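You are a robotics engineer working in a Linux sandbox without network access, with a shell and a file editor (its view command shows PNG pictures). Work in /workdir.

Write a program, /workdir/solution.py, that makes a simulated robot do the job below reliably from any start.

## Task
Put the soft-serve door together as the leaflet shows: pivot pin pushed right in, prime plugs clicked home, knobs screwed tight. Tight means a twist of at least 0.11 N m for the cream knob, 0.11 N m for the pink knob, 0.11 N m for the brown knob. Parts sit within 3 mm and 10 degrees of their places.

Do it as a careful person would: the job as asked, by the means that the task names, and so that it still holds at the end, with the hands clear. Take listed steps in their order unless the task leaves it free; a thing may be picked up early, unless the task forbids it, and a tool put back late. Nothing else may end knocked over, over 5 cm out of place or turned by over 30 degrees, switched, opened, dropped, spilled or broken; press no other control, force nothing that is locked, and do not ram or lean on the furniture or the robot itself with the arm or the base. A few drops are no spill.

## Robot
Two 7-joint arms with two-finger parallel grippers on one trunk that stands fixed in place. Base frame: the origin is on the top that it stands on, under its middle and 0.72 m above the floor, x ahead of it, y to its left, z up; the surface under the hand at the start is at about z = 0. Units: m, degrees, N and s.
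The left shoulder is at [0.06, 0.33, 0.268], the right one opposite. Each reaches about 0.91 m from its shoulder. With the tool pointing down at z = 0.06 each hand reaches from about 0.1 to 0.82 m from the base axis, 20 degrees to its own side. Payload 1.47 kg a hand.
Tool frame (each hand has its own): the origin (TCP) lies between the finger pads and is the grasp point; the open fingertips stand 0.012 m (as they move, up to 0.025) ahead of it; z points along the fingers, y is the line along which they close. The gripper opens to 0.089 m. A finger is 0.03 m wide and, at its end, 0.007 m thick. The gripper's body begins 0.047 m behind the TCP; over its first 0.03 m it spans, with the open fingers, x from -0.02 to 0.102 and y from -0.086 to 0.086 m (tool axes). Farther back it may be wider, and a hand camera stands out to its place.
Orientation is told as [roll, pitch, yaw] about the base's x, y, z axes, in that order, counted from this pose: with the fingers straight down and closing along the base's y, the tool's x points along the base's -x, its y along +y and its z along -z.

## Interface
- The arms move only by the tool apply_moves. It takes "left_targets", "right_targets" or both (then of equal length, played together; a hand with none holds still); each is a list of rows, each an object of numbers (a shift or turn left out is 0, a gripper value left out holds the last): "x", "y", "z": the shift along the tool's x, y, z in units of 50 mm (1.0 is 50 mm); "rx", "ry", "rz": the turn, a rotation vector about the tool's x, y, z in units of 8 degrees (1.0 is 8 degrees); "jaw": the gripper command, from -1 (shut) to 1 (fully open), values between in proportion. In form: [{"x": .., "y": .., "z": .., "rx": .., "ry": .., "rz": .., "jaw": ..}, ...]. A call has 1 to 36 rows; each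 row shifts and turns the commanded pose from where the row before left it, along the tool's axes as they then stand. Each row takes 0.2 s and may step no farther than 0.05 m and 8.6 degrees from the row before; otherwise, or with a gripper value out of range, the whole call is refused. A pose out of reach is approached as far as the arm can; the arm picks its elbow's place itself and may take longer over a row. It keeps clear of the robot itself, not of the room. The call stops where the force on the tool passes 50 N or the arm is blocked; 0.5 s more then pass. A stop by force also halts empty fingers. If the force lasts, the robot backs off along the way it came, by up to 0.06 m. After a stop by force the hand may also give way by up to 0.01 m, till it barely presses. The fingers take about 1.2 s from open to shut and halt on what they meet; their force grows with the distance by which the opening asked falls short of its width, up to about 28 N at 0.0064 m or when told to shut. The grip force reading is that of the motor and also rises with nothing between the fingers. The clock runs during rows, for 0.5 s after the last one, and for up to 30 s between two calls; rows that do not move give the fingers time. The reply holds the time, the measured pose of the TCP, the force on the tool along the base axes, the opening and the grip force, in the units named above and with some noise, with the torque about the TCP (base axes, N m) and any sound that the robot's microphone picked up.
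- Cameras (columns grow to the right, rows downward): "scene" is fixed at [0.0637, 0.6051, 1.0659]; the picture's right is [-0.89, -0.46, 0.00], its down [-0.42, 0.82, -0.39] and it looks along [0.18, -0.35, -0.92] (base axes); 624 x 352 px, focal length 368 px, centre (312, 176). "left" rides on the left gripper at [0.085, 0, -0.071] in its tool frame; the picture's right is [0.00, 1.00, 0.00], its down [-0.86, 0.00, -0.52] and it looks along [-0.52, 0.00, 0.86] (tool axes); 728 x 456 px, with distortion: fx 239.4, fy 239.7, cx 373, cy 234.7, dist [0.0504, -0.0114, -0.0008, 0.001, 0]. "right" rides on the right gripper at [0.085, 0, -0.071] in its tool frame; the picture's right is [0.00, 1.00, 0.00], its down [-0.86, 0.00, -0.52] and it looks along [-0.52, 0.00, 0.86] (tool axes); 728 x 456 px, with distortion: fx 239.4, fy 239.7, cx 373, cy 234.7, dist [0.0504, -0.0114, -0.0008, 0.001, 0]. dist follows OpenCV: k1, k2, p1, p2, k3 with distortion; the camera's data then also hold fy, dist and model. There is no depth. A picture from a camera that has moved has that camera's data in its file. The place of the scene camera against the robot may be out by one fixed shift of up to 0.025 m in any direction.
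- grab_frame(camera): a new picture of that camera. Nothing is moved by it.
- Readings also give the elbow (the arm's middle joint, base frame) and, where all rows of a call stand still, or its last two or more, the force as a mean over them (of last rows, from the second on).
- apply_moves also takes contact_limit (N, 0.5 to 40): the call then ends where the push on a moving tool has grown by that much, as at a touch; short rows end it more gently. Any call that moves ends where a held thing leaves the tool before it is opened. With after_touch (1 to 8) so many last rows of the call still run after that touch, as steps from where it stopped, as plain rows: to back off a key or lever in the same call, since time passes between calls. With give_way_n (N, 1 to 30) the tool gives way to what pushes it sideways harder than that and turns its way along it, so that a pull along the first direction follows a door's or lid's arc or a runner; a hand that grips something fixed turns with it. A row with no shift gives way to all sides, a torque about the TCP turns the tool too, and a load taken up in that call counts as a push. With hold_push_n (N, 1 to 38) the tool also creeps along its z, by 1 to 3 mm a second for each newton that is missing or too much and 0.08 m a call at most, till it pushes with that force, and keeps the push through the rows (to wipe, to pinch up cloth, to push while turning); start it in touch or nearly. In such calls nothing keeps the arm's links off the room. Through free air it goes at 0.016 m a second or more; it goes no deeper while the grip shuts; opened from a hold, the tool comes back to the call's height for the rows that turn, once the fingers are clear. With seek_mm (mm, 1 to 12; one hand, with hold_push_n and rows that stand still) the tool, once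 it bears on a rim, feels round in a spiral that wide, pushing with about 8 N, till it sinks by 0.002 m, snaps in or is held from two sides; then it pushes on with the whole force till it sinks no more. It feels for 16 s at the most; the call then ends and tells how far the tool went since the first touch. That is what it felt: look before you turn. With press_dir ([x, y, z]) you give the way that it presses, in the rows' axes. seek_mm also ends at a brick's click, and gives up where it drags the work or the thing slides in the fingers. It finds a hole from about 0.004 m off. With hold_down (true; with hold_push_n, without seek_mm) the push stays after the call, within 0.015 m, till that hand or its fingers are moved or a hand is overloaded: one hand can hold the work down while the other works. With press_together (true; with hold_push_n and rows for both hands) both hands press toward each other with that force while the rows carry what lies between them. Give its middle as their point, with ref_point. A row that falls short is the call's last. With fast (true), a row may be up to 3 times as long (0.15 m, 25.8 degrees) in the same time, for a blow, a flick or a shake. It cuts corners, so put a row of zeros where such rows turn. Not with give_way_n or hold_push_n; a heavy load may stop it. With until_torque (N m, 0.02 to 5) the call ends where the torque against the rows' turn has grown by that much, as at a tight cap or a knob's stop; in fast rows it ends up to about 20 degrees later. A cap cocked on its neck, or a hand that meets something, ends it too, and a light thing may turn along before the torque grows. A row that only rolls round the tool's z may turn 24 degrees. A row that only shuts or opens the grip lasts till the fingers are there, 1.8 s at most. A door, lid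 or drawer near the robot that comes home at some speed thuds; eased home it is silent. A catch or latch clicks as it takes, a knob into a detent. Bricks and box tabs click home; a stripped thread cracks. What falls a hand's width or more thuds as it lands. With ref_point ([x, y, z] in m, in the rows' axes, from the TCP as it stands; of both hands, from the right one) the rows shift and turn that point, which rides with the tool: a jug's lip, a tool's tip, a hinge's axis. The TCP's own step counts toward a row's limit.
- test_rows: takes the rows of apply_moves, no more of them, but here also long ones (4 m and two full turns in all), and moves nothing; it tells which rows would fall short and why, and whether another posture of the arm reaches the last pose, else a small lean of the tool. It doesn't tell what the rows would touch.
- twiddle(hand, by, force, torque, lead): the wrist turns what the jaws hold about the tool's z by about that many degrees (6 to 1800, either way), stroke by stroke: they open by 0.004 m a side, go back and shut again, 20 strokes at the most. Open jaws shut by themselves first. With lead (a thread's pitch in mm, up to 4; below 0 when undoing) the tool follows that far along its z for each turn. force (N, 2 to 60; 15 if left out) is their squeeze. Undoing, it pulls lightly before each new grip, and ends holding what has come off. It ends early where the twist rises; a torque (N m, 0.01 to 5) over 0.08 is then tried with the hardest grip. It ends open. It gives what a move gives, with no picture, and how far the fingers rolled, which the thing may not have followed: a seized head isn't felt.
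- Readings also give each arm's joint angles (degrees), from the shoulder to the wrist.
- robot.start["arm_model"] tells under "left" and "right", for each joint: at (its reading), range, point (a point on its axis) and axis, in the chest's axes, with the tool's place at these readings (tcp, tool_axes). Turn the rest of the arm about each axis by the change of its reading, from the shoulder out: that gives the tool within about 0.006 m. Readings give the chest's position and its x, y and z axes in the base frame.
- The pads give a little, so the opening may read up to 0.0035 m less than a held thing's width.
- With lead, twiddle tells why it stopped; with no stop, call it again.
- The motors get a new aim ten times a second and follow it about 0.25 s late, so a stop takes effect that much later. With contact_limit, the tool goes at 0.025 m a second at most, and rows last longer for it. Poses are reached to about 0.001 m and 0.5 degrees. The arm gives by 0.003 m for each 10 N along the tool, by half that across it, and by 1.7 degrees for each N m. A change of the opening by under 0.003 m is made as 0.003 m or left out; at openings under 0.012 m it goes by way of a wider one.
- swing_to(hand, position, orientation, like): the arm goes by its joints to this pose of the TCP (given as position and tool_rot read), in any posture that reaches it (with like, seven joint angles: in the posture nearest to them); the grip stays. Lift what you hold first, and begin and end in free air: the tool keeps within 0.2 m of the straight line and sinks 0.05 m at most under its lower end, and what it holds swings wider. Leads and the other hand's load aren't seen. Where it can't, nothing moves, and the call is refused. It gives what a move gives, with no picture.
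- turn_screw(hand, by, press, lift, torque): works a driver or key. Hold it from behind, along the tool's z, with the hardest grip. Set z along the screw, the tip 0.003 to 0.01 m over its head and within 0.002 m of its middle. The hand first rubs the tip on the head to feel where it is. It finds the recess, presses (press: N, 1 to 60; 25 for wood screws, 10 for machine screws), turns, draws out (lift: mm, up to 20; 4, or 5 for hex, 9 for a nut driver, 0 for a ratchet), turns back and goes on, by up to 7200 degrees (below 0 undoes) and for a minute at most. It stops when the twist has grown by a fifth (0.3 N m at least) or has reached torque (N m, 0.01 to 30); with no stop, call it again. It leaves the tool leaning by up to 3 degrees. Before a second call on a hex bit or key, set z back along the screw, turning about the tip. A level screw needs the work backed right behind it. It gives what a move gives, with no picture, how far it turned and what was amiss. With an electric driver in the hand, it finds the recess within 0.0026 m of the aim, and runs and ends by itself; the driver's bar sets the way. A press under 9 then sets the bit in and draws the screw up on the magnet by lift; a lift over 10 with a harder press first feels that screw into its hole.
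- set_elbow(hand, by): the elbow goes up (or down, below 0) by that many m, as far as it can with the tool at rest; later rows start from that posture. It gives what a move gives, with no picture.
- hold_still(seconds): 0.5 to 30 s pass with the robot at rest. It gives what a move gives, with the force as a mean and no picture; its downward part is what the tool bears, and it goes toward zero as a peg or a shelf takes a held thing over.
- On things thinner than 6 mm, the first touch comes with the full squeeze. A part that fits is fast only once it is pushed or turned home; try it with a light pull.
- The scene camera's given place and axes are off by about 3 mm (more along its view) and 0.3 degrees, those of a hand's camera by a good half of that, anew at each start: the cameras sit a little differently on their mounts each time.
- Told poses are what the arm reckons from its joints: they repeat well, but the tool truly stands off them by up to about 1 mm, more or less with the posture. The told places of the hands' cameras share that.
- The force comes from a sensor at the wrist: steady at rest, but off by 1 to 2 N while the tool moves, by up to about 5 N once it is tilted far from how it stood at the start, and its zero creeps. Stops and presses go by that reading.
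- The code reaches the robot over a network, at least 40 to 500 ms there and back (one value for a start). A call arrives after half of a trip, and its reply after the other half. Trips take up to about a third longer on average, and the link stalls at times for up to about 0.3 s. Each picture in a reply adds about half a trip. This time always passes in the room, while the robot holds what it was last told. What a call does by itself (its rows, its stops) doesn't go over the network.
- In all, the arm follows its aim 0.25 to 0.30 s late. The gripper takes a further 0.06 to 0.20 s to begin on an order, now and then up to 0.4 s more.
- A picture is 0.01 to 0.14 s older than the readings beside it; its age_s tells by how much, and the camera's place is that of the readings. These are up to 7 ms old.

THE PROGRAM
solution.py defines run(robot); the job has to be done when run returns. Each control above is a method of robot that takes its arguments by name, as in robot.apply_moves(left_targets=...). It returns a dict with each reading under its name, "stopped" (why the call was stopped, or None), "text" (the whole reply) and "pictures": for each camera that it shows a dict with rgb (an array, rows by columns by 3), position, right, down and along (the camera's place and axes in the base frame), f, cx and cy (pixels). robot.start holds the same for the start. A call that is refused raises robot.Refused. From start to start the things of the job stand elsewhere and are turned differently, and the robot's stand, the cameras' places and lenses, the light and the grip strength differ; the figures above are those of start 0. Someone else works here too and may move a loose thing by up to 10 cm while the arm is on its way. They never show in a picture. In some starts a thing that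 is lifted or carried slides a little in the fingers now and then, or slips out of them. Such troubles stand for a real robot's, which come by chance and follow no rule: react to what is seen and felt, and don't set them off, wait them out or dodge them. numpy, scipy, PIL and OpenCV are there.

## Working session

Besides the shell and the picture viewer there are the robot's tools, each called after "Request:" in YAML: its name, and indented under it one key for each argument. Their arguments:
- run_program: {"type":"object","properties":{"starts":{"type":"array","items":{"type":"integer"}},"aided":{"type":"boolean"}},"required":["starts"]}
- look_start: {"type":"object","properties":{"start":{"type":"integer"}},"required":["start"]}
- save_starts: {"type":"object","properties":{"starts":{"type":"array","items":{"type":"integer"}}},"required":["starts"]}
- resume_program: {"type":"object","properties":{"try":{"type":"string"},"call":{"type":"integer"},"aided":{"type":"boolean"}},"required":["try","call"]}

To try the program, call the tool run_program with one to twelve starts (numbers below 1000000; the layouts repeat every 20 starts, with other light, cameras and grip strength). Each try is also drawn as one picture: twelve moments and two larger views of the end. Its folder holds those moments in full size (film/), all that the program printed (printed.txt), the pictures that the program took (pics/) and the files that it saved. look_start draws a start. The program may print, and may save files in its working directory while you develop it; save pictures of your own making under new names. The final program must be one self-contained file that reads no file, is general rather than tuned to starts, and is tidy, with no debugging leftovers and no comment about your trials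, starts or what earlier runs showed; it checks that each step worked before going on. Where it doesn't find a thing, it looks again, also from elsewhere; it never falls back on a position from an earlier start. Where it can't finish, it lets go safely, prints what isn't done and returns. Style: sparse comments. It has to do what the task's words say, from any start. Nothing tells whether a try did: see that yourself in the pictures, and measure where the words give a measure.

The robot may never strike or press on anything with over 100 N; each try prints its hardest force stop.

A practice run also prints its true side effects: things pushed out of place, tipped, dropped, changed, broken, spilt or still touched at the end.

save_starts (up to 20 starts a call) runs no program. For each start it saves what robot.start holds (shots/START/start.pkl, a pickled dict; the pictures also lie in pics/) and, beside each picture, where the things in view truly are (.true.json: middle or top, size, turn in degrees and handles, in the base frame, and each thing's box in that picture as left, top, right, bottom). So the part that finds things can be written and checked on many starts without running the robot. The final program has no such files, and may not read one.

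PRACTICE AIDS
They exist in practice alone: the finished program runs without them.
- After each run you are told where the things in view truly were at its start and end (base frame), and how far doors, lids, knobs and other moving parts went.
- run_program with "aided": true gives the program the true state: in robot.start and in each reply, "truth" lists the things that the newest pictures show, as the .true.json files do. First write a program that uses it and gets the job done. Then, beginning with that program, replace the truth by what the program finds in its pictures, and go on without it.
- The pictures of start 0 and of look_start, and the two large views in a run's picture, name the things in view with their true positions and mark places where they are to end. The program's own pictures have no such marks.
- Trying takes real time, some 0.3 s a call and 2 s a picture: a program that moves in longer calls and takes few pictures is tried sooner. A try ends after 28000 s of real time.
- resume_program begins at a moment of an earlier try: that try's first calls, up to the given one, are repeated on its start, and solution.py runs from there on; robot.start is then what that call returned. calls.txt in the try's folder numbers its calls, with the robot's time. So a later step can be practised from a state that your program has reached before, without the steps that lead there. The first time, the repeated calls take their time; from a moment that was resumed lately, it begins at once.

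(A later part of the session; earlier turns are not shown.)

```bash
cd /workdir && sed -n 1,420p dev/job.py
```

```text
@dataclass
class Kind:
    """How one sort of part is handled. Lengths in mm, along the part's axis from its leading end."""
    shape: Shape
    length: float
    width: float     # between the fingers
    spread: float    # opening that clears it
    tips: float      # where the fingertips go
    sunk: float      # depth in the rack
    entry: float     # depth in the door
    shorts: range    # how far from its seat it may be let go on purpose
    slack: float     # how much earlier it may stop and still be well inside
    push: float      # N
    symmetry: float  # degrees after which it looks the same; 0 for round
    spins: tuple     # turns of the hand about the part's axis
    leans: tuple = (0, 6, 11, 16, 21, 27, -8, -16, -24)
    tilts: tuple = (0,)


ANY = (0, 30, -30, 60, -60, 90, -90, 135, -135, 180)
KINDS = {
    'seal': Kind(SEAL, 4, 19, 42, -4, 5, 12, range(7, 16), 7, 4, 0, (0, 15, -15, 180, 165, -165), (0, 8, -8, 15, -15), (0, 5, -5, 9, -9)),
    'liner': Kind(LINER, 90, 34, 46, 81.6, 35, 79, range(1), 36, 9, 0, ANY),
    'valve': Kind(VALVE, 82, 25, 35, 68, 35, 55, range(10), 25, 6, 180, (0, 30, -30, 50, -50, 70, -70, 180, 150, -150)),
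    'lever': Kind(LEVER, 71, 11, 24, 27, 9, 21, range(1), 1.5, 4, 360, (0, 30, -30, 60, -60)),
    'pin': Kind(PIN, 174, 6, 22, 103, 12, 154, range(69, 70), 45, 5, 0, (0, 8, -8, 16, -16, 24, -24), (0,)),
    'card': Kind(CARD, 60, 3, 20, 27, 20, 12, range(1), 6, 4, 360, (-90, 90)),
    'plug': Kind(PLUG, 40, 18, 30, 25, 23, 22, range(12, 13), 4, 12, 0, ANY),
    'knob': Kind(KNOB, 48, 26, 40, 24, 12, 6, range(1), 2, 4, 0, ANY),
}
TOE = 6
# Where along its axis a loose part can be pinched, and how wide it is there.
WAISTS = {
    'seal': ((2, 19),),
    'liner': ((85, 34), (50, 24), (30, 24)),
    'valve': ((70, 25), (30, 18)),
    'lever': ((47, 11), (56, 11), (38, 11), (5, 17), (16, TOE), (0, 71)),
    'pin': ((103, 6), (75, 6), (48, 6), (166, 17)),
    'card': ((52, 3), (52, 50), (30, 50), (8, 50), (8, 3), (0, 60), (18, 60), (-18, 60)),
    'plug': ((31, 18), (8, 10), (0, 40)),
    'knob': ((35, 26), (5, 18), (0, 48)),
}
ALONG_Y = pose(turn=(90, 0, 0))
TWIST = 0.16
THREAD = 6
CAGE = 5.5
LUG = 13.4
FLAT = 'seal', 'card'
# The parts that go straight to the door once they are found again, and how far short of the seat they are let go.
DIRECT = {'seal': 5, 'card': 0, 'plug': 12}
GOALS = 'home', 'stand', 'lie'


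class Stand:
    """The door or a rack, with the parts that are on it."""

    def __init__(self, name, shape, plate=None):
        self.name, self.shape, self.plate = name, shape, plate
        self.frame = None
        self.parts = {}

    def members(self, but=None):
        return [(self.shape, np.eye(4))] + [(part.kind.shape, place) for part, place in self.parts.items() if part is not but]


class Part:
    def __init__(self, name, rack, slot, seat):
        self.name, self.sort = name, name.split()[-1]
        self.kind = KINDS[self.sort]
        self.rack, self.slot, self.seat = rack, slot, seat
        self.last_seen, self.misses, self.blocked = None, 0, []
        rack.parts[self] = slot

    def by_faces(self):
        return self.sort == 'card' and self.kind.width < CAGE

    def grip(self, spin, lean, tilt):
        """The tool's pose in the part's frame."""
        if self.sort == 'pin':
            tips = inv(ALONG_Y) @ at(0, -self.kind.tips, -12, 90)
        else:
            tips = at(z=self.kind.tips + 8 * abs(np.sin(np.radians(lean))), yaw=180)
        return at(yaw=spin) @ tips @ DOWN @ pose(turn=(tilt, -lean, 0)) @ at(z=-reach_of_tips(self.kind.width))

    def seats(self, spin):
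        """The part's places in the door that are as good as each other, the handiest for this spin first."""
        step = self.kind.symmetry
        turns = [step * round(-spin / step)] if step else [other - spin for other in self.kind.spins]
        return [self.seat @ at(yaw=turn) for turn in turns]


class Job:
    def __init__(self, robot):
        self.robot = robot
        self.hand = self.spare = self.before = self.leaflet = self.held = None
        self.loose = {}
        self.door = Stand('door', DOOR)
        seals = Stand('seal rack', SEAL_RACK, (-30, 30, -85, 85, 11))
        valves = Stand('valve rack', VALVE_RACK, (-75, 85, -85, 85, 41.6))
        levers = Stand('lever rack', LEVER_RACK, (-70, 140, -90, 90, 15))
        self.racks = seals, valves, levers
        rows = {'left': 55, 'middle': 0, 'right': -55}.items()
        self.todo = [Part(f'{side} seal', seals, at(0, y, 19), at(0, y, 122)) for side, y in rows]
        self.todo += [Part(f'{side} liner', valves, at(55, y, 7), at(0, y, 46)) for side, y in rows]
        self.todo += [Part(f'{side} valve', valves, at(0, y, 7), at(0, y, 81)) for side, y in rows]
        self.todo += [Part(f'{side} lever', levers, at(0, y, 6), at(-32.3, y, 137.5)) for side, y in rows]
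        self.todo += [Part('pivot pin', levers, at(125, 84, 32.5) @ ALONG_Y, at(-32.3, 74, 147.7) @ ALONG_Y)]
        self.todo += [Part(f'{name} card', levers, at(-55, y0, 15), at(42.4, y, 122)) for name, y0, y in (('vanilla', -40, 55), ('chocolate', 40, -55))]
        self.todo += [Part(f'{side} plug', valves, at(-50, 28 * s, 19), at(2, 102 * s, 103)) for side, s in (('left', 1), ('right', -1))]
        self.todo += [Part(f'{name} knob', levers, at(70, y0, 15), at(-32.3, y, 203)) for name, y0, y in (('cream', 0, 55), ('pink', -55, 0), ('brown', 55, -55))]

    def bodies(self, but=None):
        """All that is known to stand on the table, except for one stand or part."""
        stands = [s for s in (self.door, *self.racks) if s is not but and s.frame is not None]
        loose = [(part.kind.shape, T) for part, T in self.loose.items()]
        return [body for stand in stands for body in placed(stand.members(but), stand.frame)] + loose

    def layout(self):
        """Each stand and each part on it, with its shape and pose."""
        stands = (self.door, *self.racks)
        return {**{s: (s.shape, s.frame) for s in stands}, **{p: (p.kind.shape, s.frame @ T) for s in stands for p, T in s.parts.items()}}

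    def find(self, stand, views, middle, span, yaws):
        members, others, found = stand.members(), self.bodies(stand), []
        guesses = [guess for _, guess in locate(views, members, middle, span, yaws, stand.plate)]
        for guess in guesses if stand.frame is None else [*guesses, stand.frame]:
            frame = fit(views, members, guess, (10, 10, 2, 0.05, 0.05, 5), others)[0]
            found.append((*support(views, placed(members, frame), others), frame))
        share, count, frame = max(found, key=lambda f: f[0])
        log('FIND', stand.name, flat(frame), [(round(f[0], 2), f[1]) for f in found])  # dev
        if share > 0.45 and count > 80:
            stand.frame = frame
            return True
        return False

    def survey(self):
        """Finds the door and the racks, and chooses the nearer arm for the work."""
        hands, views, door = [Hand(self.robot, side) for side in ('left', 'right')], [], self.door
        for x, y in ((320, 300), (440, 220), (240, 420)):
            for hand in sorted(hands, key=lambda h: abs(h.pose[1, 3])):
                hand.travel(at(x, y * np.sign(hand.base[1]), 360, 180) @ DOWN)
                views.append(hand.look())
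            if (self.find(door, views, (0.27, 0), (0.15, 0.5), np.arange(-40, 41, 2))
                    and all(self.find(rack, views, (0.25, door.frame[1, 3]), (0.25, 0.5), np.arange(-90, 90, 3)) for rack in self.racks)):
                break
        else:
            raise Trouble('the door or a rack was not found')
        self.spare, self.hand = sorted(hands, key=lambda h: h.base[1] * door.frame[1, 3])
        self.spare.travel(at(300, 500 * np.sign(self.spare.base[1]), 360, 180) @ DOWN)
        self.calibrate()
        self.sort_colours(self.racks[2])
        self.before = self.overview(), self.layout()
        self.leaflet = self.find_leaflet(list(self.before[0].values()))

    def find_leaflet(self, views):
        members, behind = [(LEAFLET, np.eye(4))], carry(self.door.frame, (0.32, 0, 0))[:2]
        guesses = [locate(views, members, behind, (0.1, 0.2), yaw + np.arange(-3, 4, 2), cell=3 * MM)[0][1] for yaw in range(-24, 25, 8)]
        frames = [fit(views, members, guess, (10, 30, 1, 0.05, 0.05, 3), reaches=(12, 8, 5, 3, 2))[0] for guess in guesses]
        return LEAFLET_ZONE, max(frames, key=lambda frame: support(views, placed(members, frame))[0])

    def overview(self):
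        """Pictures of the whole work place, always from the same spots."""
        hand, views, middle = self.hand, {}, self.door.frame[1, 3] / MM
        spots = (260, 110), (450, 110), (450, 300), (530, 420), (370, 450), (260, 300)
        for x, y in [(x, -y) for x, y in spots[::-1]] + list(spots):
            if hand.travel(at(x, middle + y, 360, 180) @ DOWN):
                views[x, y] = hand.look()
                tag('over', spot=(x, y))  # dev
        return views

    def sort_colours(self, rack):
        """Tells the cards and the knobs apart by their colours."""
        view, colours = self.refind(rack)[-1], {}
        named = {part.name: part for part in rack.parts}
        for sort, spots in (('card', np.mgrid[0:1, -20:21:4, 30:58:2]), ('knob', np.mgrid[-4:5:2, -4:5:2, 36:41:2])):
            colours[sort] = []
            for part in (part for part in rack.parts if part.sort == sort):
                points = carry(rack.frame @ part.slot, spots.reshape(3, -1).T * MM)
                rgb = np.median(view.sample(view.project(points))[~view.covered(points, self.bodies(part))], 0)
                colours[sort].append((rgb.sum(), 1 - rgb[1] / rgb[0], part.slot))
        chocolate, vanilla = sorted(colours['card'], key=lambda c: c[0])
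        brown, *light = sorted(colours['knob'], key=lambda c: c[0])
        cream, pink = sorted(light, key=lambda c: c[1])
        log('COLOURS', [(round(float(c[0]), 2), round(float(c[1]), 2), round(c[2][1, 3] / MM)) for c in (vanilla, chocolate, cream, pink, brown)])  # dev
        for name, found in (('vanilla card', vanilla), ('chocolate card', chocolate), ('cream knob', cream), ('pink knob', pink), ('brown knob', brown)):
            named[name].slot = rack.parts[named[name]] = found[2]

    def calibrate(self):
        hand, door, views = self.hand, self.door, []
        for yaw in (120, 180, 240):
            goal = door.frame @ at(5, 0, 230, yaw) @ DOWN
            hand.move(goal) if views else hand.travel(goal)
            views.append(hand.look())
        door.frame, hand.trim = fit(views, door.members(), lifted_to(door.frame, 0), (5, 5, 0.7, 0.02, 0.02, 2),
                                    reaches=(8, 5, 3, 2, 1.5), trim_sigma=(1.7, 1.7, 1.7, 0.17, 0.17, 0.17))
        log('CAL', flat(door.frame), apart(np.eye(4), hand.trim).round(2).tolist(), support(views, placed(door.members(), door.frame)))  # dev
        tag('cal', frame=door.frame)  # dev

    def room(self, tool, part, kind=None):
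        """The gap (mm) that the hand keeps when it comes down to this pose; the fingers may go closer than the rest."""
        kind = kind or part.kind
        fingers, body = [carry(tool, np.vstack(points)) for points in zip(hand_outline(kind.width), hand_outline(kind.spread))]
        room = min(4 * fingers[:, 2].min(), body[:, 2].min()) / MM
        for shape, T in sorted(self.bodies(part), key=lambda body: math.dist(body[1][:2, 3], tool[:2, 3])):
            if room < 1 or math.dist(T[:2, 3], tool[:2, 3]) > 0.35:
                break
            points = np.maximum(np.r_[fingers, body], (-np.inf, -np.inf, T[2, 3]))
            gaps = shape.gaps(carry(inv(T), points), T[2, 2] > 0.9)
            room = min(room, 4 * gaps[:len(fingers)].min(), gaps[len(fingers):].min())
        return room

    def release(self, part, grip, spin):
        """A seat for the part and how far short of it to let go, or None if this grip can't serve at the door."""
        for seat in part.seats(spin):
            if all(self.hand.reaches(self.door.frame @ seat @ at(z=mm) @ grip) for mm in (part.kind.shorts[0], part.kind.entry + 10)):
                for short in part.kind.shorts:
                    if self.room(self.door.frame @ seat @ at(z=short) @ grip, part) > 3:
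                        return seat, short

    def plans(self, part):
        """The grips that have room and are in reach at the rack and at the door, best first, each with its release."""
        kind, options = part.kind, []
        for spin, lean, tilt in product(kind.spins, kind.leans, kind.tilts):
            take = part.rack.frame @ part.slot @ part.grip(spin, lean, tilt)
            room = self.room(take, part)
            wrist = np.linalg.norm(carry(take, (0, 0, -0.25))[:2] - self.spare.base) / MM
            if room > 2:
                cost = 0.08 * abs(spin) + abs(lean) + 2 * abs(tilt) + 5 * max(0, 6 - room) + 0.5 * max(0, 220 - wrist)
                options.append((cost, spin, lean, tilt, room))
        for _, spin, lean, tilt, room in sorted(options):
            grip = part.grip(spin, lean, tilt)
            release = self.hand.reaches(part.rack.frame @ part.slot @ grip) and self.release(part, grip, spin)
            if release:
                log('GRIP', np.array((spin, lean, tilt, room, apart(part.seat, release[0])[5], release[1])))  # dev
                yield grip, *release

    def refit(self, part, least, check=False):
        """Corrects the rack's pose from a new picture; tells whether at least this share of it shows about where it stood."""
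        rack, view = part.rack, self.hand.look()
        others = self.bodies(rack)
        frame = fit([view], rack.members(), lifted_to(rack.frame, 0), (6, 6, 0.4, 0.02, 0.02, 3), others, (10, 7, 4, 3, 2, 1.5))[0]
        share = support([view], placed(rack.members(), frame), others)
        own = support([view], [(part.kind.shape, frame @ part.slot)], others + placed(rack.members(), frame))
        log('REFIT', apart(rack.frame, frame), np.round(share, 2).tolist(), np.round(own, 2).tolist(), 'at', flat(frame @ part.slot), truth(part.sort, (frame @ part.slot)[:3, 3]))  # dev
        tag('rack', part=part.name, frame=frame, slot=part.slot, present=[p.name for p in rack.parts])  # dev
        if share[0] < least:
            return False
        rack.frame = frame
        if check and own[0] < 0.5:
            raise Lost('it is not in its rack')
        return True

    def refind(self, rack):
        hand, views = self.hand, []
        x, y = rack.frame[:2, 3] / MM
        for spot in ((max(x + 60, 280), y), (320, y + 120), (320, y - 120)):
            if hand.travel(at(*spot, CRUISE, 180) @ DOWN):
                views.append(hand.look())
                tag('refind', rack=rack.name)  # dev
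                if self.find(rack, views, rack.frame[:2, 3], (0.16, 0.16), heading(rack.frame) + np.arange(-60, 61, 3)):
                    return views
        raise Trouble(f'the {rack.name} was not found')

    def approach(self, part, least):
        """Brings the open fingers round the part. Gives the plan's release, or None if the rack was moved."""
        hand, touches = self.hand, 0
        for grip, *release in self.plans(part):
            def over(mm):
                return raised(part.rack.frame @ part.slot @ grip, mm)

            high = max(60, 145 - height(over(0)))
            if not hand.travel(over(high)):
                continue
            hand.jaws(part.kind.spread)
            for up, down in ((high, 25), (25, 0)):
                if not self.refit(part, least, down and not part.misses):
                    self.refind(part.rack)
                    return None
                if not (hand.move(over(up), contact_limit=4) and hand.can_move(over(0)) and hand.move(over(down), contact_limit=4)):
                    log('TOUCH')  # dev
                    touches += bool(hand.stopped)
                    break
            else:
                return release
            if touches > 2:
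                raise Lost('it is not where it stood')
        raise Trouble('it is out of reach')

    def pick(self, part):
        part.kind = KINDS[part.sort]
        release = next(filter(None, (self.approach(part, least) for least in (0.6, 0.4, 0.4, 0.4))), None)
        if not release:
            raise Trouble('its rack keeps moving')
        del part.rack.parts[part]
        return self.take(part, part.rack.frame @ part.slot), *release

    def take(self, part, T):
        """Shuts the fingers on the part at the pose T and lifts it. Gives the grip."""
        hand, kind = self.hand, part.kind
        for _ in range(2):
            hand.jaws(kind.width if part.sort == 'seal' else 0)
            if hand.holds(kind.width):
                break
        else:
            hand.jaws(kind.spread)
            raise Lost('the grip missed it')
        self.held = part, inv(T) @ hand.pose
        if not hand.move(raised(hand.aim, kind.sunk + 8), contact_limit=12) and hand.stopped:
            hand.jaws(kind.spread)
            part.blocked.append((T @ self.held[1], 30))
            raise Lost('it does not come up')
        return self.held[1]

    def peek(self, part, grip, name, view=None):  # dev
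        view or self.hand.look()  # dev
        T = self.hand.pose @ inv(grip)  # dev
        centre = carry(T, (15.5 * MM * (part.sort == 'lever'), 0, part.kind.length / 2 * MM))  # dev
        t = truth(part.sort, centre)  # dev
        if t and np.linalg.norm(t[0] - centre / MM) < 45:  # dev
            log('HELD', name, (self.hand.pose[:3, :3].T @ (t[0] - centre / MM)), round((t[1] + 90 - heading(T) + 180) % 360 - 180), t[2])  # dev
        tag(name, part=part.name, grip=grip, door=self.door.frame)  # dev

    def ring_offset(self, view, T):
        """Where the middle of the red ring near T lies in T's plane (mm)."""
        grid = np.mgrid[-27:27.1:0.5, -24:24.1:0.5, 3:4].reshape(3, -1).T
        red = redness(view.sample(view.project(carry(T, grid * MM))))
        log('RED', round(red.sum() / 4), red @ grid[:, :2] / (red.sum() + 1e-9))  # dev
        if red.sum() / 4 < 150:
            raise Lost('it is not to be seen')
        return red @ grid[:, :2] / red.sum()

    def regrip(self, part, grip, views, doubtful):
        """The grip as the pictures show it, as a part may slide in the fingers."""
        shape, tool = part.kind.shape, views[0].tool
        if not self.hand.holds(part.kind.width):
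            raise Lost('it is not in the fingers')
        if part.sort == 'seal' or part.by_faces():
            return grip
        T = tool @ inv(grip)
        if part.sort == 'card':
            fits = [fit(views[:1], [(shape, np.eye(4))], T @ at(z=mm), (6, 1, 4, 1, 6, 1), reaches=(8, 6, 4, 3, 2, 1.5))[0] for mm in (0, -4, -8)]
            return inv(max(fits, key=lambda T: held_support(views, shape, T))) @ tool
        down = tool[:3, :3] @ (-tool[2, :3] * (1, 0, 1)) * MM
        pinch = tool @ at(z=17)
        if part.sort == 'lever':
            sags = {(mm, angle): pose(down * mm) @ pinch @ pose(turn=angle * Y) @ inv(pinch) @ T for mm in range(25) for angle in np.arange(-21, 22, 1.5)}
            scores = {sag: explained(views, shape, moved) for sag, moved in sags.items()}
            best, slight = max(scores, key=scores.get), max(score for (mm, angle), score in scores.items() if mm < 4 and abs(angle) < 7)
            log('SLIDE sag', np.array(best), round(scores[best]), round(slight)) if scores[best] > slight + 25 else 0  # dev
            T = sags[best] if scores[best] > slight + 45 else T
        slides = [(lambda mm: pose(down * mm) @ T, np.arange(-2, 25, 0.5))]
        if part.sort == 'pin':
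            slides = [(lambda mm: T @ at(z=mm), np.arange(-20, 20.1, 0.5))]
        elif doubtful:
            slides.append((lambda angle: pinch @ pose(turn=angle * Y) @ inv(pinch) @ T, np.arange(-14, 14.1, 0.5)))
        if part.kind.symmetry:
            slides.append((lambda angle: T @ at(yaw=angle), np.arange(-24, 24.1, 0.5)))
        for _ in range(3):
            options = [(held_support(views, shape, T) + 0.03, T)]
            for moved, values in slides:
                scores = scan(views, shape, moved, values)
                if scores.max() > scores[np.abs(values) <= 2].max() + 0.08:
                    options.append((held_support(views, shape, moved(values[scores.argmax()])), moved(values[scores.argmax()])))
            best = max(options, key=lambda option: option[0])[1]
            if best is T:
                break
            log('SLIDE', apart(T, best), np.round([o[0] for o in options], 2).tolist())  # dev
            T = best
        return inv(T) @ tool

    def gauge(self, part, grip, spot):
        """The grip as it shows when the part is lowered till it touches a flat spot: a card slides, the pin tips."""
        hand, level = self.hand, spot @ grip
        hand.move(raised(level, 30), contact_limit=4)
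        missed = hand.move(raised(level, -3 if part.sort == 'card' else -22), 1.5, contact_limit=2)
        early = 0 if missed else height(hand.pose) - height(level)
        log('GAUGE', round(early, 1), missed)  # dev
        hand.move(raised(hand.aim, 10))
        if part.sort == 'card':
            return at(z=early) @ grip
        if missed:
            raise Stuck('it has tipped too far')
        pinch = grip @ at(z=13)
        return pinch @ pose(turn=-np.degrees(early * MM / pinch[2, 3]) * Y) @ inv(pinch) @ grip

    def insert(self, part, grip, stand, place, short):
        """Carries the part to a place on a stand, sets it in and lets go."""
        hand, kind, frame = self.hand, part.kind, stand.frame
        threading = part.sort == 'pin' and stand is self.door
        axis, depth, slack, push = (Z, kind.sunk, 12, 14) if part.sort == 'pin' else (Z, kind.sunk, 4, kind.push)
        if stand is self.door:
            axis, depth, slack, push = (frame @ place)[:3, 2], kind.entry, kind.slack, kind.push

        def out(mm):
            return pose(axis * mm * MM) @ frame @ place

        def left():
            return (hand.pose - out(short) @ grip)[:3, 3] @ axis / MM

        taken = grip
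        for attempt in range(4):
            aside = lifted_to(at(30) @ out(depth + 10) @ grip, CRUISE)
            if not (hand.move(aside) if attempt else hand.travel(aside)):
                break
            views = [hand.look()]
            tag('cruise', part=part.name)  # dev
            if not hand.move(raised(out(depth + 10) @ grip, 40)):
                break
            views.insert(0, hand.look())
            self.peek(part, grip, 'high', views[0])  # dev
            if stand is part.rack and self.refit(part, 0.4):
                frame = stand.frame
            grip = self.regrip(part, grip, views, attempt > 0)
            if attempt and part.by_faces():
                grip = self.gauge(part, grip, out(depth) @ at(5))
            if attempt and threading:
                grip = self.gauge(part, grip, raised(out(depth - 7), LUG))
                hand.move(hand.aim @ at(20))
```

```bash
cd /workdir && sed -n 420,960p dev/job.py
```

```text
                hand.move(hand.aim @ at(20))
            self.held, slid = (part, grip), np.abs(apart(inv(taken), inv(grip))[:5]).max() > 1.5
            if slid and part.sort == 'lever' and stand is self.door:
                # A lever topples unless it is right in its pocket, so it is taken anew from its rack.
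                break
            hand.move(out(depth + 10) @ grip, contact_limit=4)
            view = hand.look()
            self.peek(part, grip, 'low', view)  # dev
            others = self.bodies() + [(kind.shape, view.tool @ inv(grip))]
            frame = fit([view], [(stand.shape, np.eye(4))], stand.frame, (0.7, 0.7, 0.2, 0.02, 0.02, 0.2), others, (3, 2, 1.5))[0]
            hand.move(out(depth + 6) @ grip, contact_limit=4)
            hand.move(out(short or -10) @ grip, 2, contact_limit=push)
            before, unsure = np.inf, not short and (slid or stand is not self.door)
            log('LEFT', round(left(), 1))  # dev
            while left() < before - 1 and (unsure or left() > slack) and (attempt or part.sort not in ('seal', 'pin')):
                before = left()
                hand.seek(-axis, push)
                log('SEEK', round(left(), 1))  # dev
            if left() <= slack and (not threading or hand.caught()):
                if part.by_faces():
                    hand.move(raised(hand.aim, 0.7))
                    hand.jaws(CAGE)
                hand.jaws(kind.spread - 2)
                stand.parts[part], self.held = place, None
                return
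            self.peek(part, grip, 'stuck')  # dev
            hand.move(pose(axis * (depth + 10 - short - left()) * MM) @ hand.aim, contact_limit=15)
            hand.move(raised(hand.aim, 30))
        raise Stuck('it does not go in')

    def above(self, part, mm):
        """The tool upright over the part in the door, this far above its top."""
        x, y, z = carry(self.door.parts[part], (0, 0, part.kind.length * MM)) / MM
        return self.door.frame @ at(x, y, z + mm, 180) @ DOWN

    def push_pin(self, part, out):
        """Pushes the pin, which stands out by this much at most, home with the edge of the shut fingers."""
        hand = self.hand
        x, y, z = carry(part.seat, (0, 0, (part.kind.length + 15.5) * MM)) / MM
        home = self.door.frame @ at(x, y, z + 17, 90) @ DOWN
        hand.move(lifted_to(hand.aim, height(home) + 40))
        hand.move(home @ at(out + 12, 0, -40))
        hand.jaws(0)
        hand.move(home @ at(out + 12), contact_limit=4)
        for force in (12, 20):
            hand.move(home @ at(-14), 3, contact_limit=force)
            log('PUSHED', apart(home, hand.pose))  # dev
            if apart(home, hand.pose)[0] < 2:
                break
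        hand.move(hand.aim @ at(10))

    def press(self, part, rise, most):
        """Presses a part that stands this much too high home with the shut fingers, no harder than it needs."""
        hand, touch = self.hand, reach_of_tips(0)
        hand.move(self.above(part, touch + rise + 20))
        hand.jaws(0)
        hand.move(self.above(part, touch + rise + 4), contact_limit=4)
        hand.move(self.above(part, touch), 1.5, contact_limit=5)
        for force in range(10, most + 1, 3):
            hand.lean_on(force)
            log('PRESSED', force, apart(self.above(part, touch), hand.pose)[:3], 'snap' in hand.text)  # dev
            if height(hand.pose) < height(self.above(part, touch + 1.5)):
                break
        hand.move(raised(hand.aim, rise + 10))

    def turn_valve(self, part, yaw):
        hand, half = self.hand, at(yaw=np.clip(yaw, -20, 20) / 2)
        hand.jaws(part.kind.spread)
        hand.move(self.above(part, 35) @ inv(half))
        if hand.move(self.above(part, 14) @ inv(half), contact_limit=4):
            hand.jaws(0)
            hand.move(self.above(part, 14) @ half)
            hand.jaws(part.kind.spread)

    def tighten(self, part):
        """Screws a knob down in short strokes that keep the camera clear of the arm."""
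        hand, turned = self.hand, 0
        self.door.parts[part] = raised(self.door.parts[part], -THREAD)
        level = self.above(part, part.kind.tips + reach_of_tips(part.kind.width) - part.kind.length)
        outward = level[:2, 3] - hand.base
        start = level @ at(yaw=heading(level) - np.degrees(np.arctan2(outward[1], outward[0])) - 65)
        while turned < 360 * (THREAD + 4):
            hand.move(raised(start, max(0, THREAD - turned / 360)), contact_limit=10)
            reply = self.robot.twiddle(hand=hand.side, by=130, lead=1.0, torque=TWIST)
            hand.note(reply)
            hand.aim = hand.pose
            if hand.opening < part.kind.width + 4:
                hand.jaws(part.kind.spread - 2)
            if 'rose to the torque' in (reply['stopped'] or ''):
                log('TIGHT', turned)  # dev
                return
            turned += 130
        raise Trouble('it does not come tight')

    def standing(self, part, view, T):
        """How far out along its axis (mm) the part stands from the pose T."""
        values = np.arange(-3, 20 if part.sort == 'lever' else 45, 0.5)
        scores = scan([view], part.kind.shape, lambda mm: T @ at(z=mm), values, self.bodies(part))
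        log('STANDS', values[scores.argmax()], round(scores.max(), 2), round(scores[values < 3].max(), 2), truth(part.sort, (T @ at(z=30))[:3, 3]))  # dev
        home = scores[values < 3].max()
        if scores.max() > max(home + 0.05, 0.5):
            return values[scores.argmax()]
        if home < {'liner': 0.55, 'lever': 0.27}.get(part.sort, 0.36):
            raise Lost('it is not to be seen')
        return 0

    def valve_yaw(self, part, view, T):
        values, others = np.arange(-40, 40.1, 1), self.bodies(part)
        yaw = values[scan([view], VALVE, lambda angle: T @ at(yaw=angle), values, others).argmax()]
        return apart(T, fit([view], [(VALVE, np.eye(4))], T @ at(yaw=yaw), (0.7, 0.7, 0.5, 0.05, 0.05, 3), others, (3, 2, 1.5))[0])[5]

    def leaning(self, part, view, T):
        values = np.arange(-8, 8.1, 0.5)
        scores = scan([view], CARD, lambda angle: T @ pose(turn=angle * Y), values, self.bodies(part))
        log('STANDS', values[scores.argmax()], round(scores.max(), 2), round(scores[np.abs(values) < 2].max(), 2), truth(part.sort, (T @ at(z=30))[:3, 3]))  # dev
        if scores.max() < 0.42:
            raise Lost('it is not to be seen')
        return scores[np.abs(values) < 2].max() < 0.8 * scores.max()

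    def right_card(self, part, T):
        """Stands a leaning card up by closing the fingers loosely round it."""
        hand = self.hand
        tool = min((T @ part.grip(spin, 0, 0) for spin in (-90, 90)), key=lambda tool: abs(hand.posture(tool)[6]))
        hand.jaws(part.kind.spread + 4)
        hand.move(raised(tool, 60))
        if hand.move(tool, contact_limit=4):
            hand.jaws(CAGE)
            hand.jaws(part.kind.spread)

    def settle(self, part):
        """Looks at the part in the door and brings it right home."""
        hand, part.kind = self.hand, KINDS[part.sort]
        for attempt in range(4):
            if slant(hand.aim @ DOWN) > 30:
                hand.travel(self.above(part, 75))
            hand.move(lifted_to(hand.aim, height(self.above(part, 75))))
            hand.move(self.above(part, 75))
            view, T = hand.look(), self.door.frame @ self.door.parts[part]
            tag('done', part=part.name, door=self.door.frame, seat=self.door.parts[part])  # dev
            if part.sort == 'seal':
                if np.linalg.norm(self.ring_offset(view, T)) > 7:
                    raise Lost('it lies beside its seat')
                return
            if part.sort == 'card':
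                if not self.leaning(part, view, T) or attempt > 1:
                    return
                self.right_card(part, T)
                continue
            rise = self.standing(part, view, T)
            yaw = self.valve_yaw(part, view, T) if part.sort == 'valve' and not rise else 0
            log('YAW', round(yaw, 1)) if yaw else 0  # dev
            if rise and part.sort in ('lever', 'knob'):
                part.last_seen = T
                raise Lost('it is not right in')
            if rise and part.sort == 'pin':
                self.push_pin(part, rise + 10)
            elif rise:
                self.press(part, rise, 37 if part.sort == 'plug' else 13)
            elif abs(yaw) > 2.2:
                self.turn_valve(part, yaw)
            else:
                return
        raise Trouble('it does not go home')

    def mount(self, part):
        grip, seat, short = self.pick(part)
        self.insert(part, grip, self.door, seat, short)
        if part.sort == 'pin':
            self.push_pin(part, short + part.kind.slack)
        elif part.sort == 'plug':
            self.press(part, 16, 37)
        elif part.sort == 'knob':
            self.tighten(part)

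    def fit_part(self, part):
        """Takes the part from wherever it is to its seat in the door, unless it lies where it can't be gripped."""
        self.loose.pop(part, None)
        for _ in range(50):
            try:
                if self.held:
                    Rescue(self, part).put_away()
                elif part in part.rack.parts:
                    self.mount(part)
                elif part in self.door.parts:
                    return self.settle(part)
                elif part in self.loose:
                    return
                else:
                    Rescue(self, part).retrieve()
            except Stuck:
                log('NOTE stuck')  # dev
                continue
            except Lost as lost:
                log('NOTE', lost)  # dev
                self.held, part.misses = None, part.misses + 1
                for stand in (self.door, part.rack):
                    stand.parts.pop(part, None)
                if part.misses > 12:
                    raise
        raise Trouble('all attempts failed')

    def assemble(self):
        """Fits the parts in the leaflet's order. One that is hemmed in waits for the others of its sort."""
        while self.todo:
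            part = self.todo[0]
            log('PART', part.name)  # dev
            self.fit_part(part)
            self.todo.remove(part)
            if part in self.loose:
                self.todo.insert(sum(other.sort == part.sort for other in self.todo), part)

    def withdraw(self):
        """Puts away whatever is still in the fingers and takes the hand clear."""
        with suppress(Trouble):
            if self.held:
                Rescue(self, self.held[0]).put_away()
        if self.held:
            self.hand.set_down(0, self.held[0].kind.spread)
        self.hand.travel(self.door.frame @ at(90, 0, 360, 180) @ DOWN)


class Rescue:
    """Finds a part that fell and brings it back, by way of the bare table if one grip can't do it."""

    rng = np.random.default_rng(0)

    def __init__(self, job, part):
        self.job, self.hand, self.part = job, job.hand, part
        self.shape, self.length = part.kind.shape, part.kind.length
        self.fixtures = [job.leaflet, (MAST, np.eye(4))]
        self.spots = self.bare_spots()

    def middle(self, T):
        return carry(T, Z * self.length / 2 * MM)

    def lowest(self, T):
        return carry(T, self.shape.outline())[:, 2].min() / MM

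    def crowded(self, tool):
        """Whether the hand would come close to the leaflet or the robot's mast."""
        return clearance(carry(tool, np.vstack(hand_outline(50))), self.fixtures) < 5

    def within_reach(self, tool):
        return self.hand.reaches(tool) and clearance(self.hand.forearm(tool), self.job.bodies(self.part) + self.fixtures) > 72

    def close_ups(self, T):
        hand, views = self.hand, []
        x, y, z = self.middle(T) / MM
        outward = np.degrees(np.arctan2(y * MM - hand.base[1], x * MM - hand.base[0]))
        for yaw in (110, 180, 250):
            for back in (0, 60, 120, -60):
                spots = [at(x, y, up, outward) @ at(-back, 0, 0, yaw) @ DOWN for up in np.arange(z + 100 + abs(back), CRUISE + 40, 20)]
                spot = next((s for s in spots if self.job.room(s, self.part) > 45 and not self.crowded(s)), None)
                if spot is not None and hand.reaches(spot) and hand.travel(spot):
                    views.append(hand.look())
                    tag('close', part=self.part.name, guess=T, state=state(self.job))  # dev
                    break
        return views

    def colours(self, view, T, spots):
        """The colours at those of the part's spots (mm) that show."""
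        points = carry(T, spots * MM)
        uv = view.project(points)
        return view.sample(uv)[view.inside(uv) & ~view.covered(points, self.job.bodies())]

    def right_way_up(self, views, T):
        """Turns a card's pose over if its word shows at the foot, and a seal's if it looks down."""
        upright = T[2, 2] if self.part.sort == 'seal' else 0
        for view in views if self.part.sort == 'card' else ():
            facing = carry(inv(T), view.eye[:3, 3]) - Z * self.length / 2 * MM
            rows = [self.colours(view, T, np.array([(1.5 * np.sign(facing[0]), y, z) for y in range(-18, 19) if abs(y) > 6])) for z in (42, 49, 56, 18, 11, 4)]
            if min(map(len, rows)) > 5:
                word, foot = np.abs(np.reshape([row.mean() for row in rows], (2, 3)) @ (1, -2, 1))
                upright += (word - foot) * abs(facing[0]) / np.linalg.norm(facing)
        log('UP', round(upright, 2)) if self.part.sort == 'card' else 0  # dev
        return T @ at(z=self.length) @ DOWN if upright < 0 else T

    def plausible(self, views, T):
        """Whether the part could rest like this, is not taken for another one, and is red if it is a seal."""
        points, bodies = carry(T, self.shape.outline()), self.job.bodies()
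        gap = min(self.lowest(T), clearance(points, bodies))
        buried = np.any([shape.gaps(carry(inv(B), points + Z * 2 * MM)) == 0 for shape, B in bodies], 0).mean()
        if buried > 0.22 and abs(T[2, 2]) < 0.82:
            return False
        taken = any(shape is self.shape and np.linalg.norm(self.middle(B) - self.middle(T)) < 6 * MM for shape, B in bodies)
        if self.part.sort == 'seal':
            ring = np.vstack([self.colours(view, T, Shape().ring((0, 0, 2), 14.7).marks[:, :3]) for view in views])
            if redness(ring).sum() < 0.5 * len(ring) + 5:
                return False
        return self.lowest(T) > -4 and gap < 13 and not taken and clearance(self.middle(T)[None], self.fixtures) > 0

    def resting(self, T):
        """The pose, raised by a little if it sinks into the table or a stand."""
        points = carry(T, self.shape.outline()) - Z * (2.1 if self.part.sort == 'seal' else 0.1) * MM
        for mm in np.arange(0, 2.1, 0.25):
            lifted = points + Z * mm * MM
            if lifted[:, 2].min() > 0 and clearance(lifted, [(s.shape, s.frame) for s in (self.job.door, *self.job.racks)]) > 0:
                return raised(T, mm)
        return T

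    def measure(self, views, guesses):
        """How well the pictures show the part near one of the guesses, and its exact pose there."""
        shape, others, found = self.shape, self.job.bodies(), [(0, None)]
        for T in guesses if len(views) > 1 else ():
            for turns in [np.arange(0, 180, 5)] * 2 if self.part.sort == 'valve' else [(0,)]:
                scores = sum(scan([view], shape, lambda angle: T @ at(yaw=angle), turns, others) for view in views)
                T = fit(views, [(shape, np.eye(4))], T @ at(yaw=turns[np.argmax(scores)]), (3, 3, 3, 4, 4, 8), others, (4, 3, 2, 1.5))[0]
            on_door = DOOR.gaps(carry(inv(self.job.door.frame), self.middle(T)[None]))[0] < 25
            found.append((self.plausible(views, T) and evidence(views, shape, T, others) - 0.08 * on_door, T))
        share, T = max(found, key=lambda f: f[0])
        centre = carry(T, (15.5 * MM * (self.part.sort == 'lever'), 0, self.length / 2 * MM)) if share else 0  # dev
        t = truth(self.part.sort, centre)  # dev
        log('CONFIRM', round(float(share), 2), *((centre / MM).round(), round(slant(T)), 'e', t and round(np.linalg.norm(t[0] - centre / MM))) if share > 0.38 else ())  # dev
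        tag('close', found=T, share=share)  # dev
        return share, self.resting(self.right_way_up(views, T)) if share else None

    def examine(self, guess, views=(), maps=(), poses=()):
        """Looks for the part from close by, round a guess and among other likely poses."""
        close = self.close_ups(guess)
        poses = poses or [scatter(self.rng.normal(self.middle(guess), (0.025, 0.025, 0.01), (400, 3)), self.length, self.rng)]
        parts = [body for thing, body in self.job.layout().items() if isinstance(thing, Part)]
        sharp = [clues(view, view.clear_pixels() * self.tint(view), parts, 2) for view in close]
        guesses = [guess]
        for _ in range(3 if close else 0):
            poses = [*poses, variants(guesses[-1], self.length, self.rng)]
            guesses.append(best_pose([*views, *close], [*maps, *sharp], self.shape, self.length, poses, self.rng)[1])
            poses = []
        return self.measure(close, guesses)

    def tint(self, view):
        """Where the picture's colours allow for the part."""
        return cv2.dilate(redness(view.rgb) if self.part.sort == 'seal' else 1 - greenness(view.rgb), np.ones((5, 5)))

    def sightings(self):
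        """Looks for the part where it was last seen, round its rack, then wherever something new shows."""
        job, part, length = self.job, self.part, self.length
        if part.last_seen is not None:
            guess, part.last_seen = part.last_seen, None
            share, T = self.examine(guess)
            yield share + 0.07, T
        job.refind(part.rack)
        yield self.examine(part.rack.frame @ part.slot)
        (before, old), now, new = job.before, job.overview(), job.layout()
        moved = [thing for thing in old if thing not in new or np.abs(old[thing][1] - new[thing][1]).max() > 0.02]
        arrived = [new[thing] for thing in moved if thing in new]
        views = [view for spot, view in now.items() if spot in before]
        news = [novelty(before[spot], view) * self.tint(view) for spot, view in now.items() if spot in before]
        maps = [clues(view, signs, arrived) for view, signs in zip(views, news)]
        changed, found = [old[thing] for thing in moved] + arrived, []
        for cloud in newcomers(views, news, job.bodies() + self.fixtures, changed, job.door.frame[1, 3]):
            poses = scatter(cloud, length, self.rng)
            found.append((*best_pose(views, maps, self.shape, length, [poses], self.rng), poses))
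        tag('over', state=state(job), lost=part.name)  # dev
        log('GUESSES', [round(float(f[0]), 1) for f in sorted(found, key=lambda f: -f[0])][:3])  # dev
        for _, guess, poses in sorted(found, key=lambda f: -f[0]):
            share, T = self.examine(guess, views, maps, [poses])
            log('NEW', round(newness(views, news, self.shape, T, job.bodies(), changed), 2)) if share > 0.38 else 0  # dev
            yield share and share + 0.3 * (newness(views, news, self.shape, T, job.bodies(), changed) - 0.5), T

    def search(self):
        """The part's pose by the first sure sighting, or else by the best fair one."""
        best = 0, None
        for sighting in self.sightings():
            best = max(best, sighting, key=lambda s: s[0])
            if best[0] > 0.63:
                break
        if best[0] < (0.5 if self.part.misses > 2 else 0.55):
            raise Lost('it was not found again')
        return best[1]

    def grips(self, T):
        """The ways to pinch the part where it lies, best first, each with a kind to suit."""
        sort, options = self.part.sort, []
        bites = (9, 6.5, 4.5, 3.3, 2.2) + {'seal': (1.2,), 'card': (0.6,)}.get(sort, ())
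        for rank, (waist, width) in enumerate(WAISTS[sort]):
            kind = replace(KINDS[sort], width=width, spread=KINDS[sort].spread if sort == 'seal' else width + 9)
            spins = np.arange(0, 360, 6 if abs(T[2, 2]) < 0.9 else 15) + np.degrees(np.arctan2(T[2, 1], T[2, 0]))
            toe, ends = (sort, width) == ('lever', TOE), width == self.length
            middle = at(z=width / 2) @ ALONG_Y if ends else at(26 * toe)
            for spin in np.array([0, 180]) + 90 * (width < CAGE) if sort == 'card' or toe or ends else spins:
                pivot = middle @ at(z=waist, yaw=spin) @ DOWN
                x, y, z = (T @ pivot)[2, :3]
                roll, plumb = np.degrees(np.arcsin(min(1, abs(y)))), np.degrees(np.arctan2(-x, -z))
                for lean, bite, side in product((0, 15, -15, 30, -30, 39, -39, 47, -47), bites, (0, 1, -1)) if roll < 33 else ():
                    grip = pivot @ pose(turn=(plumb + lean) * Y) @ at(side * (15.5 - bite), 0, bite - reach_of_tips(width))
                    cost = 0.1 * abs(lean) + 0.4 * roll + 2 * abs(side) + 3 * rank - 3 * bite + self.rng.uniform(0, 2 + 8 * max(0, self.part.misses - 1))
                    if side * lean >= 0:
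                        options.append((cost, grip, kind))
        return [option[1:] for option in sorted(options, key=lambda option: option[0])]

    def backed_off(self, tool):
        """The tool 20 mm up, in the plane of its fingers."""
        up = tool[:3, :3] @ (tool[2, :3] * (1, 0, 1))
        return pose(20 * MM * up / np.linalg.norm(up)) @ tool

    def room_for(self, T, grip, kind):
        """The room (mm) on the way to this grip; none if the hand would meet the part elsewhere than between its fingers."""
        room = self.job.room(T @ grip, self.part, kind)
        if room > 1 and self.part.sort != 'seal':
            pinched = hand_shape(kind.width + 3).gaps(carry(inv(grip), self.shape.outline())).min() == 0
            room = 0 if pinched else min(room, self.shape.gaps(carry(grip, hand_outline(kind.spread)[1])).min())
        if room > 1:
            room = 0 if self.crowded(T @ grip) else min(room, self.job.room(self.backed_off(T @ grip), self.part, kind))
        return room

    def bare_spots(self):
        """The roomiest place on the table to either side of the door, that of the working arm first."""
        def merit(spot):
            return min(shape.gaps(carry(inv(T), spot[None, :3, 3]), True)[0] for shape, T in bodies) - 300 * spot[0, 3]

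        bodies, own = self.job.bodies() + self.fixtures, np.sign(self.hand.base[1])
        return [max((self.job.door.frame @ at(x, side * 400) for x in range(160, 320, 20)), key=merit) for side in (own, -own)]

    def can_set_up(self, grip, kind):
        """Whether the part can be set upright with this grip, and the fingers drawn off it."""
        return (self.part.sort == 'pin' or slant(grip @ DOWN) < 54) and kind.width in (KINDS[self.part.sort].width, 50)

    def lying(self, grip, kind):
        """The held part's pose just over the origin in which its middle can come lowest."""
        def drop(T):
            return (self.middle(T)[2] - carry(T, points)[:, 2].min()) / MM

        points = np.r_[self.shape.outline(), carry(grip, np.vstack(hand_outline(kind.width)))]
        options = [DOWN @ pose(turn=(roll, 0, 0)) @ pose(turn=lean * Y) @ inv(grip) for roll in (0, 15, -15, 30, -30) for lean in range(-33, 46, 3)]
        T = min(options, key=lambda T: drop(T) + 0.03 * slant(T @ grip @ DOWN))
        return raised(pose(-self.middle(T)) @ T, drop(T) + 10)

    def places(self, goal, grip, kind, room):
        """The part's poses that this grip can serve: at home, standing on the table or lying on it; the handiest first."""
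        def awkwardness(place):
            return slant(place @ grip @ DOWN) + 0.02 * abs(heading(place @ grip) % 360 - 180) + 30 * place[0, 2] * (goal == 'lie')

        part, job, sort = self.part, self.job, self.part.sort
        turns = np.arange(0, 360, 15) + np.degrees(np.arctan2(grip[0, 1], grip[1, 1]))
        if goal == 'home':
            home = job.door.frame @ part.seat @ at(z=DIRECT[sort] + 4 * (sort == 'seal')) if sort in DIRECT else part.rack.frame @ part.slot
            groups = [[home @ at(yaw=turn) for turn in {'lever': (0,), 'card': (0, 180)}.get(sort, turns)]]
        elif goal == 'stand':
            groups = [[spot @ at(z=12 * (sort == 'seal'), yaw=turn) for turn in turns[::2]] for spot in self.spots if sort not in ('pin', 'card', 'liner')]
        else:
            lying = self.lying(grip, kind)
            groups = [[spot @ at(yaw=yaw) @ lying for yaw in range(0, 360, 20)] for spot in self.spots]
        for group in groups if goal == 'lie' or self.can_set_up(grip, kind) else ():
            yield from islice((place for place in sorted(group, key=awkwardness) if slant(place @ grip @ DOWN) < 55
                               and job.room(place @ grip, part, kind) > room and not self.crowded(place @ grip) and self.within_reach(place @ grip)), 3)

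    def plans(self, T):
        """Grips for the part where it lies; first those that take it home, and among them first those with room to spare."""
        def serves(grip, kind):
            failed = any(np.abs(apart(tool, T @ grip) / (mm, mm, mm, 12, 12, 12)).max() < 1 for tool, mm in self.part.blocked)
            return not failed and self.within_reach(T @ grip) and next(self.places(goal, grip, kind, 4.5), None) is not None

        grips = self.grips(T)
        room_for = lru_cache(None)(lambda i: self.room_for(T, *grips[i]))
        for goal, room in [*product(GOALS, (6, 2.5)), ('lie', 1)]:
            usable = (plan for i, plan in enumerate(grips) if (goal == 'lie' or self.can_set_up(*plan)) and room_for(i) > room)
            for grip, kind in islice((plan for plan in islice(usable, 400 if goal == 'lie' else 120) if serves(*plan)), 2):
                log('PLAN', goal, room, kind.width, brief(T @ grip).round(), (inv(grip @ at(z=reach_of_tips(kind.width))) @ at(z=WAISTS[self.part.sort][0][0]))[[0, 2], 3] / MM)  # dev
                yield grip, kind

    def put_away(self):
        """Takes the part in the fingers to its rack or straight to the door, or else sets it down on the table."""
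        job, hand, part = self.job, self.hand, self.part
        for goal in GOALS:
            grip = job.held[1]
            place = next((place for place in self.places(goal, grip, part.kind, 3)
                          if hand.travel(lifted_to(place @ grip, CRUISE)) and hand.can_move(place @ grip)), None)
            if place is None:
                continue
            log('PLAN', goal, brief(place @ grip).round())  # dev
            if goal != 'home':
                hand.move(raised(place @ grip, 10), contact_limit=3)
                hand.set_down(height(place @ grip) - 25, part.kind.spread)
                job.held, part.last_seen = None, hand.pose @ inv(grip)
                return
            with suppress(Stuck):
                if part.sort in DIRECT:
                    seat = part.seat @ at(yaw=heading(inv(job.door.frame) @ place))
                    return job.insert(part, grip, job.door, seat, DIRECT[part.sort])
                job.insert(part, grip, part.rack, inv(part.rack.frame) @ place, 0)
                del part.rack.parts[part]
                return
        raise Trouble('there is no place to set it down')

    def in_slot(self, T):
        """Whether the part sits in its rack; if so, its slot is adjusted to how it sits."""
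        part = self.part
        off = inv(part.rack.frame @ part.slot) @ T
        foot, top = carry(off, np.outer((0, self.length * MM), Z)) / MM
        if max(np.hypot(*foot[:2]), np.hypot(*top[:2]) - 2) > 3.5 or abs(foot[2]) > (12 if part.sort == 'pin' else 3) or slant(off) > 12:
            return False
        shifts = {'seal': at(*foot[:2]), 'pin': at(z=min(foot[2], 0)), 'valve': at(yaw=(heading(off) + 90) % 180 - 90)}
        part.slot = part.rack.parts[part] = part.slot @ shifts.get(part.sort, np.eye(4))
        return True

    def retrieve(self):
        """Finds the part, and picks it up unless it is in its rack."""
        hand, part = self.hand, self.part
        part.kind = KINDS[part.sort]
        hand.rise()
        hand.jaws(89)
        T = self.search()
        if self.in_slot(T):
            return
        part.last_seen = T
        for grip, kind in self.plans(T):
            tool, part.kind = T @ grip, kind
            hand.jaws(kind.spread)
            if not (hand.travel(lifted_to(self.backed_off(tool), CRUISE)) and hand.can_move(self.backed_off(tool))):
                part.blocked.append((tool, 30))
                continue
            thin = self.job.room(raised(tool, -2), part) < 1
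            if hand.move(self.backed_off(tool), contact_limit=5):
                hand.move(raised(tool, -3 * thin), 1.5, contact_limit=2.5)
            if height(hand.pose) > height(tool) + (2 if part.sort in FLAT and hand.stopped else 3.5):
                log('TOUCH', round(height(hand.pose) - height(tool)))  # dev
                part.blocked.append((tool, 4))
                hand.move(self.backed_off(hand.aim))
                raise Lost('the fingers met something on their way to it')
            self.job.take(part, T)
            part.last_seen = None
            return
        part.last_seen, self.job.loose[part] = None, T
        raise Lost('it lies where the fingers cannot take it')


def run(robot):
    job = Job(robot)
    try:
        job.survey()
        job.assemble()
    except (Trouble, robot.Refused) as trouble:
        log('TROUBLE', trouble)  # dev
        print(f'Stopped before the {job.todo[0].name} was fitted: {trouble}.')
        print('Not done:', ', '.join(part.name for part in job.todo))
        job.hand.look(); tag('trouble', part=job.todo[0].name, state=state(job))  # dev
    if job.hand:
        with suppress(Trouble, robot.Refused):
            job.withdraw()
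```

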